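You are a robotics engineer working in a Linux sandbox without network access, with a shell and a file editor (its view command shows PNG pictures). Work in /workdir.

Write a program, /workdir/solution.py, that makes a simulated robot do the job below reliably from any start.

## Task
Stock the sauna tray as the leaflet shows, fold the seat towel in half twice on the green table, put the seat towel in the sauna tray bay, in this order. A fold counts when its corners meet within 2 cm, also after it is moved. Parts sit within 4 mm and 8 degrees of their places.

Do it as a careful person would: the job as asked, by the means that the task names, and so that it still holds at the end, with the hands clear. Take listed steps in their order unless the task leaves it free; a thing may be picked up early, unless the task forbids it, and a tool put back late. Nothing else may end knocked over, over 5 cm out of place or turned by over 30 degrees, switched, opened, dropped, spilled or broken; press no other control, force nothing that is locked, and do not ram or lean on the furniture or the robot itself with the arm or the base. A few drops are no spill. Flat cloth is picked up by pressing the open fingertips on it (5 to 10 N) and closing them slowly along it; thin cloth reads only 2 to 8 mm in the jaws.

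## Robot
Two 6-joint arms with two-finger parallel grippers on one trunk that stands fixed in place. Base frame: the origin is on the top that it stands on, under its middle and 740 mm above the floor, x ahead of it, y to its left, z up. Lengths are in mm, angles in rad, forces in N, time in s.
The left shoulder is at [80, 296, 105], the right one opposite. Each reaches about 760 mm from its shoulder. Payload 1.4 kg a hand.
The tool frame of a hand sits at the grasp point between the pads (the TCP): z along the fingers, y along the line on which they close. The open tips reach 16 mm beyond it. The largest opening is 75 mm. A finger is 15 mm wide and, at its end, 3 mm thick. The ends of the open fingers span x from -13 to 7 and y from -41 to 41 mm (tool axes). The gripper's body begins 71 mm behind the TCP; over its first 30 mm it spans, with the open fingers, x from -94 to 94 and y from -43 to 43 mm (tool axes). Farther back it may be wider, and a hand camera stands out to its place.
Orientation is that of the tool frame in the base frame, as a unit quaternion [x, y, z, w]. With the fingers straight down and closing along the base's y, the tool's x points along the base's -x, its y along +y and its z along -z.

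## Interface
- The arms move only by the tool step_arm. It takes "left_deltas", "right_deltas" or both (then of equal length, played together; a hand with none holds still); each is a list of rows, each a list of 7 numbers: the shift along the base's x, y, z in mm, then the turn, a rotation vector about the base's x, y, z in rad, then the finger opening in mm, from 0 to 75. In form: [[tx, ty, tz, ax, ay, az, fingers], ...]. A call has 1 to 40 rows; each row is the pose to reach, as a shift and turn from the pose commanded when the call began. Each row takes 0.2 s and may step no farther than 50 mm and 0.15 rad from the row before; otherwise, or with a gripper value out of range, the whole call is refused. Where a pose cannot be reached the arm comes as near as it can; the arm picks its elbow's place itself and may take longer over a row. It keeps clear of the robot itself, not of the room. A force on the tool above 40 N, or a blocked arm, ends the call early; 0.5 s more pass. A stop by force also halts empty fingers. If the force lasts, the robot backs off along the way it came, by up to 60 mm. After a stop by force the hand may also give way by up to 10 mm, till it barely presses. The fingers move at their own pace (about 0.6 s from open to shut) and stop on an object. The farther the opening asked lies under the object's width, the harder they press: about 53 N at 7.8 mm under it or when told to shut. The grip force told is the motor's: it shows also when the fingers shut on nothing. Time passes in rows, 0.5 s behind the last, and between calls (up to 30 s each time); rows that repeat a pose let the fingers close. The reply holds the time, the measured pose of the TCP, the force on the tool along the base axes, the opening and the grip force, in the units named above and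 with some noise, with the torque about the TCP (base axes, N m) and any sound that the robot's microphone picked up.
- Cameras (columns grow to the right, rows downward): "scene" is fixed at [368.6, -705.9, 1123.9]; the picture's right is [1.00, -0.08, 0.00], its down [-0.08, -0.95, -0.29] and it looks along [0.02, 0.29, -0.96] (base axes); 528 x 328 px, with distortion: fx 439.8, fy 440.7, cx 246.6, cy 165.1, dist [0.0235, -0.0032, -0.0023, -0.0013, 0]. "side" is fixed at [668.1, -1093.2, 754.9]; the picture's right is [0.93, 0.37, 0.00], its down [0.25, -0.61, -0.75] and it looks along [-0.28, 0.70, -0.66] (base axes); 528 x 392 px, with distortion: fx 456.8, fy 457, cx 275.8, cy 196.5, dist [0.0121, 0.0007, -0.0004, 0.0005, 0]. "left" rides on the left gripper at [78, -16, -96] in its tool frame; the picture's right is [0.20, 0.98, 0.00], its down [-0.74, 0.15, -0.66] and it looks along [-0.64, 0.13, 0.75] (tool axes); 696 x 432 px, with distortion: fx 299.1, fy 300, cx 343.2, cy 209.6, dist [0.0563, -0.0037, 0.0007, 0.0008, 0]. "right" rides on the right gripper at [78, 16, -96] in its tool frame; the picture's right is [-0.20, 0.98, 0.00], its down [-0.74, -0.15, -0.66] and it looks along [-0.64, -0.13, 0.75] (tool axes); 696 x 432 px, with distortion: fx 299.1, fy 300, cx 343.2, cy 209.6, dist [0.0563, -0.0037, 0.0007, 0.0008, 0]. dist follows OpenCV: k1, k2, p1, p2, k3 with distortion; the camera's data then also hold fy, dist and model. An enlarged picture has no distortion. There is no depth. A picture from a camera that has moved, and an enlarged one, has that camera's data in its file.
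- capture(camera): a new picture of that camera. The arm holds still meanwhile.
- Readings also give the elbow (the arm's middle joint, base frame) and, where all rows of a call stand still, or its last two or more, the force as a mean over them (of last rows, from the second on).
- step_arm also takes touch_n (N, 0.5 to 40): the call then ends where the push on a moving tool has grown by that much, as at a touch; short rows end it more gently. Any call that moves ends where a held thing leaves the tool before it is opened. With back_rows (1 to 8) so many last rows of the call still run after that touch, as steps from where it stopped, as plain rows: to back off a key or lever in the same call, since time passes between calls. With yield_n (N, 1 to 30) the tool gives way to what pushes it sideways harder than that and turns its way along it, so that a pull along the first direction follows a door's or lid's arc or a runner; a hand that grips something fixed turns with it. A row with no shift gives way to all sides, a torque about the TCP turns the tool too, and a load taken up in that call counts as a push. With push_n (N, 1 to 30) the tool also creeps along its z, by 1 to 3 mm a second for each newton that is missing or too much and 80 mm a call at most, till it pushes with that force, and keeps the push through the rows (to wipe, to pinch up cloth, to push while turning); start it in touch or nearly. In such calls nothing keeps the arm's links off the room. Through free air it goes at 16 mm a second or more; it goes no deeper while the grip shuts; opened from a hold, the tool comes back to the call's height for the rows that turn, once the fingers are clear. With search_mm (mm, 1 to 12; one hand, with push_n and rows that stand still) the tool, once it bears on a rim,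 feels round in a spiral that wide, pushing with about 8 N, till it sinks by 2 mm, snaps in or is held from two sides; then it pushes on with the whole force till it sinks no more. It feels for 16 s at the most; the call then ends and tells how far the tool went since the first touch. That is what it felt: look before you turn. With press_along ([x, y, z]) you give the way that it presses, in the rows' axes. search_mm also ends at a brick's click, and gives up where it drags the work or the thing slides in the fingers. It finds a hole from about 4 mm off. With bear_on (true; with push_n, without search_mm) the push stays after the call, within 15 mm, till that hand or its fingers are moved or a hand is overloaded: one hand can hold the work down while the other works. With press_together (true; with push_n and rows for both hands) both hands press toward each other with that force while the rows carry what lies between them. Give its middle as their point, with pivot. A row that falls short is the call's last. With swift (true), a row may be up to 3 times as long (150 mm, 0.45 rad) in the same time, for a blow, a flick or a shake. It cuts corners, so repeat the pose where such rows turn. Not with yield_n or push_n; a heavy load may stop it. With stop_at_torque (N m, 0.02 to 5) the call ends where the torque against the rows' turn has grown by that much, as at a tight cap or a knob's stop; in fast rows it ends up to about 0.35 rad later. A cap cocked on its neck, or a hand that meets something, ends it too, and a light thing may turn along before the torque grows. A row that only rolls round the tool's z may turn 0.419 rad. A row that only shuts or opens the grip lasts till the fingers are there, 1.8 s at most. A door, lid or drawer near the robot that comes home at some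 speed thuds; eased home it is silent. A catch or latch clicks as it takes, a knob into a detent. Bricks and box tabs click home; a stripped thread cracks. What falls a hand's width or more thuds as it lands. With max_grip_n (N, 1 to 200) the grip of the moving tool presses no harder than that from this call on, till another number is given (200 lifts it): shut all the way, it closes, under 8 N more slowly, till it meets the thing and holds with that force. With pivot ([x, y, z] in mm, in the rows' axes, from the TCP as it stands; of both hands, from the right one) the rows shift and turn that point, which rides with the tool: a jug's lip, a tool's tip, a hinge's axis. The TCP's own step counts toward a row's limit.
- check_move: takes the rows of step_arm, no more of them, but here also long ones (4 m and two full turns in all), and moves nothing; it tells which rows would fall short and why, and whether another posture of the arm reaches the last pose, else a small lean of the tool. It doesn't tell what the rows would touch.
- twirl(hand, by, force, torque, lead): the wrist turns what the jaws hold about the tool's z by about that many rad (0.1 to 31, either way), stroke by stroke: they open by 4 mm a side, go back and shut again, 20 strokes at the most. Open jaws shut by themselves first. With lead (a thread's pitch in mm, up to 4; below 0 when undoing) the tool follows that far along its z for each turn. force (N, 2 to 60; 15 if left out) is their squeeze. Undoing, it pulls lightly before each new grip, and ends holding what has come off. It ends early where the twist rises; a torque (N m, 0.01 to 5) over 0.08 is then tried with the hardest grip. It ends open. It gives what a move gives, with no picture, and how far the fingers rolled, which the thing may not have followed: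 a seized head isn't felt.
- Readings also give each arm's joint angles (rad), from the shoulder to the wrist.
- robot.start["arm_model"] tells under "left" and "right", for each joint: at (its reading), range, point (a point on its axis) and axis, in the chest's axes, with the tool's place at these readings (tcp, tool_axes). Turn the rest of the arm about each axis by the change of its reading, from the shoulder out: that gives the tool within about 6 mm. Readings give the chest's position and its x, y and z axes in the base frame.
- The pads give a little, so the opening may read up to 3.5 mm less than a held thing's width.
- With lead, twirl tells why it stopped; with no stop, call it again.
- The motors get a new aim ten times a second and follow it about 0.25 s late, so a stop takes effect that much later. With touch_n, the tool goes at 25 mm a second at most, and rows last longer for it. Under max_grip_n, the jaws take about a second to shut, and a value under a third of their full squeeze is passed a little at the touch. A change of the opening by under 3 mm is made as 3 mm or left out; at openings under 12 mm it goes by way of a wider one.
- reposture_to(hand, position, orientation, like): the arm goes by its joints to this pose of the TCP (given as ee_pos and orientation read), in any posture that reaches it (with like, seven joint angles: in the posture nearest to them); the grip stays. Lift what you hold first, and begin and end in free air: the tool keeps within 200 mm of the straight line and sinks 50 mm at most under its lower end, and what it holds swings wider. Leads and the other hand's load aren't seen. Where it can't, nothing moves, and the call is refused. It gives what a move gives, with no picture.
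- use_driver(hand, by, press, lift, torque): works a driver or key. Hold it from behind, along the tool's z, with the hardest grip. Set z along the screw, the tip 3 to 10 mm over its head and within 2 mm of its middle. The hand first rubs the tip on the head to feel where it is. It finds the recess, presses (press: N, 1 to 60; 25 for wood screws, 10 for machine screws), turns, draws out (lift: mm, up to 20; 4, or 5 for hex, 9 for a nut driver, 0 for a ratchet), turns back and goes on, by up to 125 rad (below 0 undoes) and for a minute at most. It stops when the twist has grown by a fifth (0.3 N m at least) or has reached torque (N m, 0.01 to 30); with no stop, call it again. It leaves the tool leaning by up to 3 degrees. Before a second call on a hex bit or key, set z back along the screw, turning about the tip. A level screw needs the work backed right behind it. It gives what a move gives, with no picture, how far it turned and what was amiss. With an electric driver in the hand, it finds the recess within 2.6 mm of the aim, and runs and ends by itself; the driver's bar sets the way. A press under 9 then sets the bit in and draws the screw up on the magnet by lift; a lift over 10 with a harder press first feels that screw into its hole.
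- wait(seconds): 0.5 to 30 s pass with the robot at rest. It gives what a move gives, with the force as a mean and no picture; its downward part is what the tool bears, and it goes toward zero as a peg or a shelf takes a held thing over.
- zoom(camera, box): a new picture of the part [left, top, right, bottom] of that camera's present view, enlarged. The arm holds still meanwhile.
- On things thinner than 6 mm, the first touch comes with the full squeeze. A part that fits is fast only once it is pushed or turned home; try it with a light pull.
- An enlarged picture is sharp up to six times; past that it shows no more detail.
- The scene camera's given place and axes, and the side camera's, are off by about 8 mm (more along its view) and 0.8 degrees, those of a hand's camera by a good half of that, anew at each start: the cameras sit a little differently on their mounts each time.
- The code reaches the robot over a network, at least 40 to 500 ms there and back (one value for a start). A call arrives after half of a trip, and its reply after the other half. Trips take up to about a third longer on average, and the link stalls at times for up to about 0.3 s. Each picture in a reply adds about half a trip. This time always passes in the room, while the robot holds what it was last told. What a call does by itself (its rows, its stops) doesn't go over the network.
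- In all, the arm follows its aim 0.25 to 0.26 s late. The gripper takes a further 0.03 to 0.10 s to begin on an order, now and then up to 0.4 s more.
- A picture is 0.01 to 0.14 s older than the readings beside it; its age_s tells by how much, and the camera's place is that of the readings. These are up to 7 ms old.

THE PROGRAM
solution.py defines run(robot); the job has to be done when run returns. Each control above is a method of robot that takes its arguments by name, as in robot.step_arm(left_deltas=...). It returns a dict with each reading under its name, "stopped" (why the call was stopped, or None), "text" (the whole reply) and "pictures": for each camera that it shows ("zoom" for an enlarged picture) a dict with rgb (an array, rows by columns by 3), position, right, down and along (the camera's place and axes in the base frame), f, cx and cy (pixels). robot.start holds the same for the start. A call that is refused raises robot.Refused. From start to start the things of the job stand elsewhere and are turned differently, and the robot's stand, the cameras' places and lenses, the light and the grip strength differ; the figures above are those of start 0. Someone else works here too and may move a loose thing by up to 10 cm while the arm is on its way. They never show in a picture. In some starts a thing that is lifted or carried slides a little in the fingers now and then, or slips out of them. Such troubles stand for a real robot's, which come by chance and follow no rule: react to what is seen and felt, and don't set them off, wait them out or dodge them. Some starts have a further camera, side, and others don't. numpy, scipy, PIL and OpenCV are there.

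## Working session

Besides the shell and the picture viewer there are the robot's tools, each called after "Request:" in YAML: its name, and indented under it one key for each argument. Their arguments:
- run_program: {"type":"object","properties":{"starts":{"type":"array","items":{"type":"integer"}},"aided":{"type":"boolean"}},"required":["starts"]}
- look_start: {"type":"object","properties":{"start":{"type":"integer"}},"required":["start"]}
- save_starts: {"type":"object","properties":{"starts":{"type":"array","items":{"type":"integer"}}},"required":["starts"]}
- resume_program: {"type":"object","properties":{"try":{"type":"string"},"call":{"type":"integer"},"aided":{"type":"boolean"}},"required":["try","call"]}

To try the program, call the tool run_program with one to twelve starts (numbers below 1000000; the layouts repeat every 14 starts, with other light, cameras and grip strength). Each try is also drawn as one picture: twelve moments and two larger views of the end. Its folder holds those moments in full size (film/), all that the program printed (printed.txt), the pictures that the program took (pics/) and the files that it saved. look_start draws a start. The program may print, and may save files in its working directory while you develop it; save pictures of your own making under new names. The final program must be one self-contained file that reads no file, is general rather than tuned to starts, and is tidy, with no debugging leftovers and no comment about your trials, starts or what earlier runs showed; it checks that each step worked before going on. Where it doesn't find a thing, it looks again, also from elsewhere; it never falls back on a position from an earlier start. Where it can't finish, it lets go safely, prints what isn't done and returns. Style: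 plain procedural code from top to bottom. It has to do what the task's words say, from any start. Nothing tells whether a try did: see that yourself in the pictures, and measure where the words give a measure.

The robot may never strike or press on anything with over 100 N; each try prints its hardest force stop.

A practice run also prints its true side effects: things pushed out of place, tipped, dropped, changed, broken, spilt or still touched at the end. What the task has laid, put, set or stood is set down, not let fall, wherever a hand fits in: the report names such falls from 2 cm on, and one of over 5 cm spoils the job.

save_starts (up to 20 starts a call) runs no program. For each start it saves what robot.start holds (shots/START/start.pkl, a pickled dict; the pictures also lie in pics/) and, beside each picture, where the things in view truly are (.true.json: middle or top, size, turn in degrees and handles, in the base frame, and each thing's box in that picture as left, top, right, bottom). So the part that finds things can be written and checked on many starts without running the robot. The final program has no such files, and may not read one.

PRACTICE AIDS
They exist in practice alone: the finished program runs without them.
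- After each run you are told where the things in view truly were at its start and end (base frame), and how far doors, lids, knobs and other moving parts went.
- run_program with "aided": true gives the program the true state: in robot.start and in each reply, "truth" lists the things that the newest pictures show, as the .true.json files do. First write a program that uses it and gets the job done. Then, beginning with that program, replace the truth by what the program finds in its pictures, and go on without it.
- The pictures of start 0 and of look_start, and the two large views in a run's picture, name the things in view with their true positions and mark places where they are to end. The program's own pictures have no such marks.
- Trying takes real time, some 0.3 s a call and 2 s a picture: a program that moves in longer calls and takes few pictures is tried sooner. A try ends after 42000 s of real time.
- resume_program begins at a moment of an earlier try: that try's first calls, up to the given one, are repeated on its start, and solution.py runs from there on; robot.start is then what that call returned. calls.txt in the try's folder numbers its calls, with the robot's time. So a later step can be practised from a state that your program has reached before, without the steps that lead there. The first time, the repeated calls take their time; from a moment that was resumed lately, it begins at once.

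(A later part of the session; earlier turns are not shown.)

```bash
cd /workdir && wc -l dev/src/*.py && python dev/names.py && cat dev/src/80_stocking.py
```

```text
   127 dev/src/10_geometry.py
    28 dev/src/15_body.py
   142 dev/src/20_things.py
   249 dev/src/30_vision.py
   157 dev/src/40_arms.py
   168 dev/src/50_planning.py
   392 dev/src/60_survey.py
   178 dev/src/70_grasps.py
   360 dev/src/80_stocking.py
   299 dev/src/90_cloth.py
   183 dev/src/92_spreading.py
   158 dev/src/95_folding.py
    54 dev/src/99_run.py
  2495 total
unused ['run'] twice ['i'] lines 2495


# ---------------------------------------------------------------- stocking the tray

GRIP_FORCE = 55
POCKET_DEPTH = TRAY_SIZE[2] - TRAY_FLOOR


def share_in_sight(view, thing, pose):
    return in_sight(view, project(view, apply(pose, thing.skin[:, :3]))).mean()


def sight(job, view, name):
    """A loose part's pose in a view, or None if it is not where it was. In deep shade its outline has to do."""
    part, pose = PARTS[name], job.poses[name]
    view = hide_parts(job, view, pose)
    doubt = resting_doubt(part, pose, 4, 0.1) + doubt_about(pose, view.pose, 1, 0.003)
    outlined, _, share = fit_edges(view, part, pose, pose, doubt, 7)
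    by_outline = SimpleNamespace(pose=outlined, share=share, colour=colour_scores(view, part, outlined[None])[0])
    found = max(by_outline, locate(view, part, pose, doubt), key=merit)
    return found.pose if found.share > 0.62 or (merit(found) > 0.7 and found.colour > 0.15) else None


def park(job, hand):
    if abs(joints_now(job, hand) - PARKED[hand]).max() > 0.05:
        travel(job, hand, PARKED[hand])


def face(job, hand, point, near, far):
    """Take a hand's camera to a nearby view of the point, as much from above as can be."""
    outward = (point - arm_foot(hand)) * [1, 1, 0]
    point = point + unit(outward) * max(95 - norm(outward), 0)
    postures = viewpoints(job, hand, point, near, far, point + 40 * grid([-1, 1], [-1, 1], [-1, 1]) if norm(outward) < 220 else None)
    slant = true_links(job, hand, postures)[3][:, 2, 2]
    effort = abs(postures - joints_now(job, hand)).sum(1) + abs(postures[:, 4:] - [np.pi / 2, 0]).sum(1) + 3 * slant
    effort += job.rng.uniform(0, 0.6, len(effort))
    travel(job, hand, postures[effort.argmin()])


def forget(job, name):
    job.hints.append(middle_of(PARTS[name], job.poses.pop(name)))


def check_parts(job, camera):
    """Forget the places of loose parts that should be in the camera's view and are not."""
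    view = look(job, camera)
    for name, pose in list(job.poses.items()):
        close = norm(pose[:3, 3] - view.pose[:3, 3]) < 1.8 * view.pose[2, 3]
        if name not in job.stocked and close and share_in_sight(hide_parts(job, view, pose), PARTS[name], pose) > 0.7:
            found = sight(job, view if camera in SIDE else look(job, camera, around(PARTS[name], pose, 30)), name)
            if found is None:
                forget(job, name)
            elif camera in SIDE:
                job.poses[name] = found


def check_tray(job):
    """Look whether the tray, with what stands in it, has been moved."""
    park(job, "right")
    tray = find_tray(job)
    if norm(around(TRAY, tray, 0) - around(TRAY, job.tray, 0), axis=1).max() > 12:
        job.tray, change = level(tray), level(tray) @ inv(job.tray)
        job.poses.update({name: change @ job.poses[name] for name in job.stocked})


def search(job, name):
    """Check tray and parts with the scene camera, and look for what is missing, also from the hand."""
    check_tray(job)
    check_parts(job, "scene")
    if len(job.poses) < len(PARTS):
        find_parts(job, "scene")
    tour = [(0.9, 480), (-0.9, 450), (1.6, 300), (0.2, 480), (0.7, 300), (-0.7, 300), (-0.4, 500), (0, 280)]
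    for count in range(18):
        if len(job.poses) < len(PARTS) and tour:
            if not job.hints or (count > 1 and count % 2):
                bearing, reach = tour.pop()
                job.hints.append(arm_foot("right") * [1, 1, 0] + reach * turn(2, bearing)[:3, 0])
            face(job, "right", job.hints.pop(), 240, 360)
            find_parts(job, "right", max(1.03 - 0.04 * count, 0.87))
    job.hints = []
    if name not in job.poses:
        check_pocket(job, name)
    if name not in job.poses:
        raise Trouble(f"the {name} is not to be seen")


def look_over(job, name):
    """Check the loose parts from above the named one, and look anew for those that are not in their places."""
    if len(job.poses) < len(PARTS):
        search(job, name)
    for _ in range(3):
        face(job, "right", middle_of(PARTS[name], job.poses[name]), 230, 300)
        known = len(job.poses)
        check_parts(job, "right")
        if len(job.poses) < known:
            find_parts(job, "right")
        if len(job.poses) >= known and name in job.poses:
            return
        search(job, name)


def load_pose(job):
    return tool_now(job, "right") @ job.load.held


def tool_for(job, pose):
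    """The tool's pose that gives the held part this pose."""
    return pose @ inv(job.load.held)


def slid(job):
    """How much lower the held part is thought to hang than when it was taken."""
    return max((tool_now(job, "right") @ (job.load.taken - job.load.held))[2, 3], 0)


def agreement(view, part, pose, doubt, reach):
    """How well the view's edges and colours bear out that the part is close to this pose."""
    pose, _, share = fit_edges(view, part, pose, pose, doubt, reach)
    return share + colour_scores(view, part, pose[None])[0] + edge_scores(view, outline(view, part, pose), pose[None], 1)[0]


def see_load(job):
    """Note how far the held part has slid down in the fingers, if it clearly has."""
    part, tool, pose = PARTS[job.load.name], tool_now(job, "right"), load_pose(job)
    view = hide_parts(job, look(job, "right"), pose)
    view.scale = view.lens[0, 0] / 130
    downward = [-tool[2, :3], job.load.down] if -tool[2, :3] @ job.load.down < 0.95 else [-tool[2, :3]]
    slides, scores = [length * down * [1, 0, 1] for down in downward for length in range(0, 57, 4)], []
    for slide in slides:
        pose = tool @ shift(*slide) @ job.load.held
        score = agreement(view, part, pose, doubt_about(pose, tool, 1, 0.005), 3)
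        scores.append(score - 0.2 * (norm(slide) > 5) - 0.08 * (norm(slide) > 0))
    job.load.held, job.load.down = shift(*slides[np.argmax(scores)]) @ job.load.held, downward[0]


def lower(job, hand, *goals, step=3.5):
    """Go gently through these poses till the hand meets something. Tells whether it did."""
    return play(job, paced({hand: straight(job, hand, *goals)}, step), touch_n=7) is not None


def lift(job, height, step=12):
    follow(job, {"right": straight(job, "right", raised(tool_now(job, "right"), height))}, step)


def take(job, plan):
    """Grasp a part and lift it. A posture in which that fails is barred for the next plans."""
    name, part, opening = plan.name, PARTS[plan.name], min(plan.width + PICK_PLAY, 75)
    job.poses[name] = plan.pick @ inv(plan.grasp)
    job.barred.append(joints_for(job, "right", plan.pick))
    travel(job, "right", joints_for(job, "right", backed_off(plan.pick, 55)), opening)
    pose = sight(job, look(job, "right"), name)
    if pose is None or norm(around(part, pose, 0) - around(part, job.poses[name], 0), axis=1).max() > 14:
        forget(job, name)
        raise Trouble(f"the {name} is no longer where it was")
    follow(job, {"right": straight(job, "right", backed_off(pose @ plan.grasp, 40))}, 15)
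    follow(job, {"right": straight(job, "right", pose @ plan.grasp)}, 10)
    settle(job, "right", pose @ plan.grasp, 1.5, 2)
    if norm((tool_now(job, "right") - pose @ plan.grasp)[:3, 3]) > 7:
        let_go(job, opening)
        raise Trouble(f"the hand did not get down to the {name}")
    set_fingers(job, "right", [0] * 3, max_grip_n=GRIP_FORCE)
    tool = tool_now(job, "right")
    held = shift(0, -middle_of(part, inv(tool) @ pose)[1], 0) @ inv(tool) @ pose
    job.load = SimpleNamespace(name=name, width=plan.width, held=held, taken=held, down=-tool[2, :3])
    if not holding(job):
        let_go(job, opening)
        raise Trouble(f"the fingers missed the {name}")
    del job.poses[name], job.barred[-1]
    lift(job, 38)
    see_load(job)


def let_go(job, opening):
    """Open the fingers and draw them back till they are clear, or as far as there is room."""
    job.load = None
    set_fingers(job, "right", [min(opening, 75)] * 2)
    lengths = np.arange(0, 121, 5)
    path = joints_for(job, "right", backed_off(tool_now(job, "right"), lengths))
    room = clearance(job, "right", path, gap(job, "right"), solids_but(job))
    usable = np.cumprod((joint_room(path) > -0.02) & ((lengths <= 55) | (room > 2)))
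    gain = np.minimum(room, 18) + np.minimum(lengths, 55) - 0.03 * lengths
    follow(job, {"right": path[:max(2, np.where(usable, gain, -np.inf).argmax() + 1)]}, 12)


def carry(job, goal):
    """Bring the held part over a pose, high enough to allow for its sliding down on the way, and look at it there."""
    part = PARTS[job.load.name]
    points = apply(job.load.held, np.vstack([part.skin[::7, :3], part.pieces[0][::19]]))
    height, lean = grid([58, 46, 34, 22, 14], [0, 0.15, 0.3]).T
    tool = tool_for(job, goal)
    outward = shift(*tool[:3, 3]) @ turn(2, heading(tool[:3, 3] - arm_foot("right")))
    postures = joints_for(job, "right", shift(0, 0, height) @ outward @ turn(1, -lean) @ inv(outward) @ tool)
    room = clearance(job, "right", postures, job.load.width, solids_but(job), np.c_[points, np.full(len(points), 2)])
    best = (np.minimum(room, 16) + 0.2 * height - 10 * lean).argmax()
    points = np.vstack([points, points - tool[2, :3] * np.clip(room[best] - 12, 0, 25)])
    travel(job, "right", postures[best], load=np.c_[points, np.full(len(points), 2)])
    see_load(job)


def set_down(job, rest):
    """Put the held part on the table."""
    carry(job, rest)
    lower(job, "right", *tool_for(job, shift(0, 0, [20, -15 - slid(job)]) @ rest), step=4)
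    job.poses[job.load.name] = flattened(job, job.load.name, load_pose(job))
    let_go(job, job.load.width + PICK_PLAY)


def see_tray(job):
    """The tray's pose as the hand's camera sees it, past any part that it holds."""
    view = hide_parts(job, look(job, "right"))
    for piece in PARTS[job.load.name].pieces if job.load else []:
        hide(view, apply(load_pose(job), piece))
    doubt = doubt_about(job.tray, view.pose, 1.5, 0.005) + resting_doubt(TRAY, job.tray, 1.5, 0.008)
    tray, _, share = fit_edges(view, TRAY, job.tray, job.tray, doubt, 7)
    if share < 0.3 and in_sight(view, project(view, apply(tray, TRAY.edges[:, :3]))).sum() > 80:
        raise Trouble("the tray is no longer where it was")
    return tray


def tipped(part, side, stages):
    """Poses of a part over its seat as it leans towards a corner.

    A stage gives the share of the lean, how far the corner is inside the walls, and how far under the rim.
    """
    lean = np.cross([0, 0, 1], side * (0.2 if part.round else np.minimum(4.5 / part.size, 0.17)))
    corner = side * part.size / 2
    poses = [to_pose([*corner - inset * side + [0, 0, POCKET_DEPTH - sunk], *share * lean]) for share, inset, sunk in stages]
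    return poses @ shift(*-corner)


def roomiest_sides(job, seated):
    """The corners towards which the held part can lean over its pocket, those with the most room first."""
    part = PARTS[job.load.name]
    sides = rings([(1, 0)], 8) if part.round else grid([-1, 1], [-1, 1], [0])
    tools = tool_for(job, seated @ [tipped(part, side, [(1, 4, -6), (1, -4, 4)]) for side in sides])
    top = apply(job.load.held, part.pieces[0][part.pieces[0][:, 2] > 40])
    room = clearance(job, "right", joints_for(job, "right", tools), job.load.width, solids_but(job), np.c_[top, 0 * top[:, 0]]).min(1)
    return sides[np.argsort(-room)][:(room > min(room.max() - 1, 6)).sum()]


def tip_in(job, seat, side):
    """Dip the held part into its pocket by a corner, draw it against the walls, right it and lower it.

    Gives how deep it went in, or 0 if it strayed from the pocket.
    """
    part, seated, doubtful = PARTS[job.load.name], job.tray @ seat, slid(job)
    high, low, dipped = tipped(part, side, [(1, 4.5, -11), (1, 4.5, -5), (1, 4.5, 13 + doubtful)])
    if not lower(job, "right", tool_for(job, seated @ high), step=5):
        seated = see_tray(job) @ seat
        lower(job, "right", *tool_for(job, seated @ [low, dipped]), step=3)
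    beyond = POCKET_DEPTH - apply(inv(seated) @ load_pose(job), side[None] * part.size / 2)[0, 2] - 3.5
    felt = beyond if beyond < 4 else min(beyond, doubtful)
    job.load.held = inv(tool_now(job, "right")) @ shift(0, 0, felt) @ load_pose(job)
    stages = [(1, 1, 3), (1, -3, 3), (1, -6, 3.5), *np.linspace((0.8, -6, 4), (0, -6, 6), 6), (0, -4, 7), (0, -2, 7), (0, -1, 7)]
    poses = tool_for(job, shift(0, 0, felt - beyond) @ seated @ tipped(part, side, stages))
    play(job, {"right": reachable(job, "right", poses)}, touch_n=22)
    for drop, step in ((7, 2), (32, 3.5), (14, 3.5)):
        lower(job, "right", shift(0, 0, -drop) @ tool_now(job, "right"), step=step)
        *aside, height = (inv(seated) @ load_pose(job))[:3, 3]
        if norm(aside) > 9 or not 4 < height < POCKET_DEPTH - 5:
            break
    return (POCKET_DEPTH - height) * (norm(aside) < 9)


def seat_merits(job, name, tray):
    """How well the hand's camera shows the part standing in its pocket of a tray with this pose, and standing on the rim."""
    part, pose, merits = PARTS[name], tray @ inv(job.tray) @ job.poses[name], []
    view = hide_parts(job, look(job, "right", around(part, pose, 45)), job.poses[name])
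    view.floor, view.scale = TRAY_SIZE[2] + 2, view.lens[0, 0] / norm((pose - view.pose)[:3, 3])
    for height in (0, POCKET_DEPTH):
        stance = shift(0, 0, height) @ pose
        merits.append(agreement(view, part, stance, doubt_about(stance, stance, (2.5, 2.5, 1.5), 0.02), 6))
    return merits


def check_pocket(job, name):
    """Look at a part's pocket, from up to three places, and note whether the part stands in it."""
    job.poses[name], merits = pocket_pose(job, name), []
    for reach in (200, 260, 320):
        face(job, "right", middle_of(PARTS[name], job.poses[name]), reach, reach + 60)
        merits.append(seat_merits(job, name, job.tray))
        if max(merits[-1]) < 1.0:
            merits[-1] = np.maximum(merits[-1], seat_merits(job, name, see_tray(job)))
        seated, perched = np.mean(merits, 0)
        if seated > max(1.0, perched + 0.15) or seated < 0.4:
            break
    job.stocked = [other for other in job.stocked if other != name]
    if seated > max(0.8, perched):
        job.stocked.append(name)
    else:
        del job.poses[name]


def insert(job, rest):
    """Stand the held part in its pocket."""
    name, seat = job.load.name, inv(job.tray) @ rest
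    carry(job, shift(0, 0, POCKET_DEPTH) @ rest)
    for attempt in range(4):
        sides = roomiest_sides(job, job.tray @ seat)
        if tip_in(job, seat, sides[attempt % len(sides)]) > POCKET_DEPTH - 8:
            job.poses[name] = pocket_pose(job, name)
            let_go(job, job.load.width + RELEASE_PLAY)
            return check_pocket(job, name)
        lift(job, max(TRAY_SIZE[2] - load_pose(job)[2, 3], 0) + 14, 8)
    raise Trouble(f"the {name} does not go into its pocket")


def note_slip(job):
    """A bottle that slips may stay caught by its cap; anything else has fallen where the hand is."""
    part = PARTS[job.load.name]
    if part.round and 15 < gap(job, "right") < job.load.width:
        job.load.held = job.load.held @ shift(0, 0, inv(job.load.held)[2, 3] - part.size[2] - 3)
        job.load.width, job.load.taken = gap(job, "right") + 1, job.load.held @ shift(0, 0, 8)
    else:
        job.hints.append(middle_of(part, load_pose(job)) * [1, 1, 0])
        job.load = None
        set_fingers(job, "right", [gap(job, "right") + 8])


def recover(job, name):
    """After trouble, get the hand clear, put down what it holds, and look at everything again."""
    over_pocket = job.load and norm((load_pose(job) - pocket_pose(job, job.load.name))[:2, 3]) < 60
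    if job.load and not holding(job):
        note_slip(job)
    for height in (40, 20):
        higher = joints_for(job, "right", raised(tool_now(job, "right"), height))
        if tool_now(job, "right")[2, 3] < 140 and joint_room(higher) > 0:
            play(job, paced({"right": np.array([joints_now(job, "right"), higher])}, 10))
    if job.load:
        plan = plan_move(job, job.load.name, [part_solid(job.load.name, pocket_pose(job, job.load.name))], job.load.held)
        if not np.isfinite(plan.score):
            raise Trouble(f"there is no place to put down the {job.load.name}")
        set_down(job, plan.rest)
    elif over_pocket:
        check_pocket(job, name)
    search(job, name)


def stock(job, name):
    """Get a part into its pocket, by way of other moves if need be."""
    troubles, troubled = [], False
    for _ in range(18):
        try:
            if troubled:
                recover(job, name)
            if name not in job.stocked:
                look_over(job, name)
            if name not in job.stocked:
                plan, troubled = plan_step(job, name), False
                take(job, plan)
                (insert if plan.pocket else set_down)(job, plan.rest)
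        except Trouble as trouble:
            troubles.append(str(trouble))
            if troubles.count(str(trouble)) > 3:
                raise
            print(f"Trying again: {trouble}.")
            troubled = True
        if name in job.stocked:
            return
    raise Trouble(f"the {name} could not be stocked")
```

```bash
cd /workdir && cat dev/src/99_run.py && cat dev/src/30_vision.py
```

```text
# ---------------------------------------------------------------- the job

def prepare(job):
    """Clear the scene camera's view, find everything, and learn the right arm's errors."""
    for hand in SIDE:
        find_mount(job, hand)
    if tool_now(job, "right")[1, 3] > -450:
        rise(job, "right")
    follow(job, {"right": np.array([joints_now(job, "right"), PARKED["right"]])})
    survey(job)
    shift_world(job, calibrate(job) @ inv(job.tray))


def finish_towel(job):
    """Fold the towel and lay it in the bay, going on from however it lies."""
    free_hands(job)
    stow(job, fold_towel(job))


def persist(job, step, tries):
    """Do a step, and begin it again when it goes wrong."""
    for _ in range(tries - 1):
        try:
            return step(job)
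        except Trouble as trouble:
            print(f"Trying again: {trouble}.")
    step(job)


def give_up(job, trouble):
    """Put down what the hands hold, take them out of the way, and tell what is left to do."""
    with suppress(Trouble):
        if job.load:
            lower(job, "right", shift(0, 0, -load_pose(job)[2, 3] - 30) @ tool_now(job, "right"))
            let_go(job, job.load.width + PICK_PLAY)
        free_hands(job)
    undone = [f"the {name} is not stocked" for name in PARTS if name not in job.stocked]
    undone += ["the towel is not folded twice"] * (job.folds < 2) + ["the towel is not laid in the bay"]
    print(f"Stopped because {trouble}. Not done: {'; '.join(undone)}.")


def run(robot):
    job = begin(robot)
    try:
        persist(job, prepare, 3)
        for name in PARTS:
            stock(job, name)
        persist(job, prepare_desk, 3)
        persist(job, finish_towel, 10)
        print("The tray is stocked, and the folded towel lies in its bay.")
    except Trouble as trouble:
        give_up(job, trouble)


# ---------------------------------------------------------------- pictures

def patches(mask, size):
    """The mask's separate patches that are at least so many pixels wide, numbered from 1."""
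    return cv2.connectedComponents(cv2.morphologyEx(np.uint8(mask), cv2.MORPH_OPEN, np.ones((size, size))), connectivity=4)[1]


def bare_table(rgb, colour):
    """The pixels of the table: its green, and the glare or shade into which that fades without an edge."""
    red, blue, light = cv2.split(colour)
    shade = np.minimum(light, 0)
    green = (red + blue < 0.24 - 0.08 * shade) & (red < 0.12 - 0.08 * shade) & (rgb[..., 0] < 240)
    slopes = np.gradient(cv2.GaussianBlur(colour * np.float32([2, 2, 1]), (0, 0), 1.2), axis=(0, 1))
    labels = patches(norm(np.dstack(slopes), axis=2) < 0.03, 5)
    share = np.bincount(labels.ravel(), green.ravel()) / np.bincount(labels.ravel())
    return green | (labels > 0) & (share[labels] > 0.4)


def make_view(picture, green=(-0.08, -0.28, 4.8), doubt=0.18):
    """A picture without distortion, with its lens, its given pose and its colours relative to the table's.

    The table's colour is looked for within the doubt of the given green.
    """
    lens = np.array([[picture["f"], 0, picture["cx"]], [0, picture.get("fy", picture["f"]), picture["cy"]], [0, 0, 1]])
    rgb, hidden = picture["rgb"].astype(np.float32), np.zeros(picture["rgb"].shape[:2], np.uint8)
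    if "dist" in picture:
        maps = cv2.initUndistortRectifyMap(lens, np.array(picture["dist"], float), None, lens, hidden.shape[::-1], cv2.CV_32FC1)
        rgb = cv2.remap(rgb, *maps, cv2.INTER_LINEAR, borderMode=cv2.BORDER_REPLICATE)
        hidden = cv2.remap(hidden, *maps, cv2.INTER_NEAREST, borderValue=1)
    rgb = cv2.GaussianBlur(rgb, (0, 0), 0.7)
    pose = shift(*picture["position"])
    pose[:3, :3] = Rotation.from_matrix(np.array([picture["right"], picture["down"], picture["along"]]).T).as_matrix()
    log = np.log(rgb + 8)
    colour = np.dstack([log[..., 0] - log[..., 1], log[..., 2] - log[..., 1], log.mean(2)])
    samples = colour[::3, ::3]
    for reach in (doubt, doubt, 0.08):
        table = (norm(samples[..., :2] - green[:2], axis=2) < reach) & (samples[..., 2] > 3.6)
        green = np.median(samples[table], 0) if table.mean() > 0.02 else np.float32(green)
    return SimpleNamespace(rgb=rgb, lens=lens, pose=pose, green=green, colour=colour - green, size=np.array(rgb.shape[1::-1]),
                           hidden=hidden, bare=bare_table(rgb, colour - green), bay=hidden < 0, floor=-np.inf, likeness={},
                           scale=lens[0, 0] / (abs(pose[2, 3]) + 100))


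def to_pixels(view, points):
    """Pixels of points that are given in the camera's frame."""
    return points[..., :2] / np.maximum(points[..., 2:], 1) * view.lens.diagonal()[:2] + view.lens[:2, 2]


def project(view, points):
    return to_pixels(view, apply(inv(view.pose), np.asarray(points, float)))


def unproject(view, pixels, height):
    """Where the pixels' rays meet a level plane."""
    flat = (np.asarray(pixels, float) - view.lens[:2, 2]) / view.lens.diagonal()[:2]
    rays = np.concatenate([flat, np.ones_like(flat[..., :1])], -1) @ view.pose[:3, :3].T
    return view.pose[:3, 3] + rays * (height - view.pose[2, 3]) / np.minimum(rays[..., 2:], -1e-3)


def sample(image, pixels, outside=0):
    if not pixels.size:
        return np.zeros(pixels.shape[:-1] + image.shape[2:])
    rows = pixels.reshape(-1, pixels.shape[-2], 2).astype(np.float32)
    values = [cv2.remap(image, block, None, cv2.INTER_LINEAR, borderValue=(outside,) * 4)
              for block in np.split(rows, range(30000, len(rows), 30000))]
    return np.concatenate(values).reshape(pixels.shape[:-1] + image.shape[2:])


def hide(view, points):
    """Mark the picture as covered by the convex body with these vertices."""
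    local = apply(inv(view.pose), points)
    if (local[:, 2] > 5).sum() > 2:
        hull = cv2.convexHull(np.clip(to_pixels(view, local[local[:, 2] > 5]), -30000, 30000).astype(np.int32))
        cv2.fillConvexPoly(view.hidden, hull, 1)
        cv2.polylines(view.hidden, [hull], True, 1, 3)


def bay_pixels(view, tray):
    """The pixels that show the bare floor of the tray's bay."""
    floor = SimpleNamespace(pose=view.pose, lens=view.lens, hidden=np.zeros_like(view.hidden))
    hide(floor, apply(tray, grid(*np.outer(BAY_SIZE, [-0.5, 0.5]), [TRAY_FLOOR]) + [*BAY_MIDDLE, 0]))
    wood = (floor.hidden > view.hidden) & (likeness(view, "tray") > 0.4)
    if not wood.any():
        return wood
    return wood & (norm((view.colour - np.median(view.colour[wood], 0)) / [0.16, 0.16, 0.42], axis=2) < 1)


def in_sight(view, pixels):
    return sample(view.hidden.astype(np.float32), pixels, 1) < 0.01


def roughness(view):
    """From 0 to 1, how speckled or ribbed the picture is within a few millimetres of each pixel."""
    light = np.uint8(np.clip(128 + 60 * view.colour[..., 2], 0, 255))
    size = 2 * int(min(4.5 * view.scale, 12)) + 1
    ripple = cv2.medianBlur(cv2.absdiff(light, cv2.medianBlur(light, size)), size)
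    return np.clip((ripple.astype(np.float32) - 1) / 3, 0, 1)


def likeness(view, name):
    """From 0 to 1, how much each pixel looks like the named colour in any light or shade."""
    if name not in view.likeness:
        target = np.array(COLOURS[name], np.float32)
        spread = 0.07 + 0.22 * norm(target[:2] - GREY)
        off = (view.colour - target) / np.float32([spread, spread, 0.5])
        off[..., 2] *= np.where((off[..., 2] < 0) & (target[2] > 0.2), 0.7, 1)
        if norm(target[:2] - GREY) < 0.2:
            off[..., 0] *= np.where(off[..., 0] > 0, 0.5, 1)
        view.likeness[name] = 1 / (1 + ((off ** 2).sum(2) / 3) ** 2)
        if name in ROUGH and view.scale > 0.9:
            view.likeness[name] *= 1 - 0.6 * abs(roughness(view) - ROUGH[name])
        if name in PALE:
            view.likeness[name] = np.maximum(view.likeness[name], np.float32(0.7) * (view.rgb[..., :2].min(2) > 243))
        if name != "tray":
            view.likeness[name][view.bay] *= 0.3
    return view.likeness[name]


def colour_scores(view, thing, poses, thinning=1):
    """For each pose, how well the thing's colours are found inside its outline and not round it."""
    if not 0 < len(poses) <= 1000:
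        blocks = [colour_scores(view, thing, poses[i:i + 1000], thinning) for i in range(0, len(poses), 1000)]
        return np.concatenate([np.zeros(0), *blocks])
    skin = thing.skin[np.random.default_rng(0).permutation(len(thing.skin))[::thinning]]
    colours = skin[:, 7].astype(int)
    maps = {i: likeness(view, list(COLOURS)[i]) for i in set(colours)}
    local = inv(view.pose) @ poses
    points = apply(local, skin[:, :3])
    pixels = to_pixels(view, points)
    normals = skin[:, 3:6] @ np.swapaxes(local[:, :3, :3], 1, 2)
    facing = np.maximum(-(normals * unit(points)).sum(-1), 0) * skin[:, 6]
    seen = facing * in_sight(view, pixels)
    areas = np.array([(0.4 * facing + 0.6 * seen)[:, colours == i].sum(1) + 1 for i in maps])
    matches = np.array([(sample(maps[i], pixels[:, colours == i]) * seen[:, colours == i]).sum(1) for i in maps])
    inside = (matches / areas ** 0.6).sum(0) / (areas ** 0.4).sum(0)

    outward = rings([(1, 0)], 12)[:, :2]
    extreme = np.take_along_axis(pixels, (pixels @ outward.T).argmax(1)[..., None], 1)
    margin = np.sqrt(thinning ** 0.5 * skin[:, 6].mean()) * view.lens[0, 0] / np.maximum(points[:, :1, 2:], 20)
    ring = extreme + margin * outward
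    ring = np.hstack([ring + share * (np.roll(ring, 1, 1) - ring) for share in (0, 0.25, 0.5, 0.75)])
    same = np.max(list(maps.values()), 0) * (1 - view.hidden) * np.float32(1 - 0.7 * view.bare)
    return inside - 0.6 * sample(same, ring, 0.2).mean(1)


def outline(view, thing, pose):
    """Rows of point and direction, in the thing's frame, along the edges that it shows in the view."""
    if thing.edges is not None:
        return thing.edges
    local = inv(view.pose) @ pose
    flat = [to_pixels(view, apply(local, piece)).astype(np.float32) for piece in thing.pieces]
    hulls = [cv2.convexHull(pixels, returnPoints=False)[:, 0] for pixels in flat]
    rows = []
    for i, piece in enumerate(thing.pieces):
        loop = piece[np.r_[hulls[i], hulls[i][0]]]
        along = np.r_[0, np.cumsum(norm(np.diff(to_pixels(view, apply(local, loop)), axis=0), axis=1))]
        at = np.linspace(0, along[-1], 120 if i == 0 else 40, endpoint=False)
        points = np.stack([np.interp(at, along, axis) for axis in loop.T], 1)
        directions = unit(np.diff(loop, axis=0))[np.searchsorted(along, at, "right") - 1]
        others = [flat[j][hulls[j]] for j in range(len(flat)) if j != i]
        free = [all(cv2.pointPolygonTest(other, (float(u), float(v)), True) < -1 for other in others)
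                for u, v in to_pixels(view, apply(local, points))]
        rows.append(np.c_[points, directions][free])
    rows = np.vstack(rows)
    return rows[apply(pose, rows[:, :3])[:, 2] > view.floor]


def edge_pixels(view, edges, pose):
    """The edges' pixels and their unit directions along and across."""
    pixels = project(view, apply(pose, edges[:, :3]))
    along = unit(project(view, apply(pose, edges[:, :3] + 0.1 * edges[:, 3:])) - pixels)
    return pixels, along, along[:, ::-1] * [1, -1]


def edge_scores(view, edges, poses, blur):
    """For poses close to the first, how well their edges fall on the picture's."""
    image = cv2.GaussianBlur(np.log(view.rgb + 12), (0, 0), blur)
    gx, gy = blur * cv2.Sobel(image, -1, 1, 0), blur * cv2.Sobel(image, -1, 0, 1)
    xx, xy, yy = (gx * gx).sum(2), (gx * gy).sum(2), (gy * gy).sum(2)
    field = np.dstack([xx - yy, 2 * xy]) * ((1 - view.hidden) / (xx + yy + 0.3))[..., None]
    angle = 2 * heading(edge_pixels(view, edges, poses[0])[2])
    found = sample(field, project(view, apply(poses, edges[:, :3])))
    return (found[..., 0] @ np.cos(angle) + found[..., 1] @ np.sin(angle)) / len(edges)


def fit_edges(view, thing, pose, expected, doubt, reach):
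    """Move a pose till the thing's edges lie on the picture's, searching about reach pixels across them.

    Gives the pose, the information that the picture holds about it, and the share of the edges
    in sight that was found.
    """
    length = 2 if thing.edges is not None else np.clip(3 * view.scale, 2, 7)
    for width in np.geomspace(reach, 1, 10):
        edges = outline(view, thing, pose)
        pixels, along, across = edge_pixels(view, edges, pose)
        steps = np.arange(-2.5 * width - 1.5, 2.5 * width + 1.6, 0.5)
        lines = pixels[:, None] + across[:, None] * steps[:, None]
        profile = np.mean([sample(view.rgb, lines + k * along[:, None]) for k in np.linspace(-length, length, 7)], 0)
        change, grey = profile[:, 2:] - profile[:, :-2], unit(profile[:, 1:-1] + 8)
        lighter = (change * grey).sum(2, keepdims=True)
        slope = np.hypot(lighter[..., 0], 2 * norm(change - lighter * grey, axis=2)) / np.sqrt(profile.mean((1, 2)) + 10)[:, None]
        before, middle, after = slope[:, :-2], slope[:, 1:-1], slope[:, 2:]
        peaks = (middle >= before) * (middle >= after) * np.sqrt(middle) * np.exp(-0.5 * (steps[2:-2] / width) ** 2)
        best = np.arange(len(edges)), peaks.argmax(1)
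        bend = np.minimum(before[best] - 2 * middle[best] + after[best], -1e-6)
        offset = steps[2:-2][best[1]] + np.clip(0.25 * (before[best] - after[best]) / bend, -0.5, 0.5)
        seen = in_sight(view, lines[:, [0, -1]]).all(1)
        weight = seen * (peaks[best] > 0) * np.minimum(middle[best] / 0.7, 1) ** 2 / (1 + (1.5 * offset / width) ** 2)
        nudged = project(view, apply(pose @ to_pose(np.eye(6) * 1e-4), edges[:, :3]))
        jacobian = ((nudged - pixels) * across).sum(-1).T / 1e-4
        trust = (1 if thing.edges is not None else 0.25 / (1 + (0.5 * view.scale) ** 2)) / width
        information = trust * jacobian.T @ (jacobian * weight[:, None])
        pull = trust * jacobian.T @ (weight * offset) - inv(doubt) @ to_vector(inv(expected) @ pose)
        pose = pose @ to_pose(np.linalg.solve(information + inv(doubt), pull))
    return pose, information, weight.sum() / max(seen.sum(), 20)


def doubt_about(pose, centre, shifts, turns):
    """The covariance, in the pose's frame, of shifts along and turns about the axes of the pose centre."""
    spread = np.r_[np.broadcast_to(shifts, 3), np.broadcast_to(turns, 3)]
    moves = to_vector(inv(pose) @ centre @ to_pose(np.diag(spread) * 1e-3) @ inv(centre) @ pose) * 1e3
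    return moves.T @ moves


DRAWS = np.vstack([np.zeros(6), np.random.default_rng(0).normal(size=(399, 6))])


def match_edges(view, thing, pose, spread):
    """The pose at which the thing's edges fall best on the picture's, among those that the spread (a matrix) allows."""
    for scale, blur in ((1, 4), (0.5, 3), (0.23, 2)):
        poses = pose @ to_pose(scale * np.vstack([np.roll(DRAWS, k, 1) for k in range(3)]) @ spread.T)
        pose = poses[edge_scores(view, thing.edges, poses, blur).argmax()]
    return pose


def locate(view, thing, expected, doubt):
    """Find a thing near its expected pose; doubt is that pose's covariance in its own frame."""
    pose, spread = expected, np.linalg.cholesky(doubt + 1e-10 * np.eye(6))
    for scale in (1.4, 0.7, 0.35, 0.2):
        poses = pose @ to_pose(scale * np.roll(DRAWS, int(scale * 10), 1) @ spread.T)
        cost = (to_vector(inv(expected) @ poses) @ inv(spread).T) ** 2
        pose = poses[(colour_scores(view, thing, poses) - 0.004 * cost.sum(1)).argmax()]
    if thing.edges is not None:
        pose = match_edges(view, thing, pose, 0.3 * spread)
    pose, information, share = fit_edges(view, thing, pose, expected, doubt + 1e-10 * np.eye(6), 4)
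    return SimpleNamespace(pose=pose, information=information, share=share,
                           colour=colour_scores(view, thing, pose[None])[0])
```

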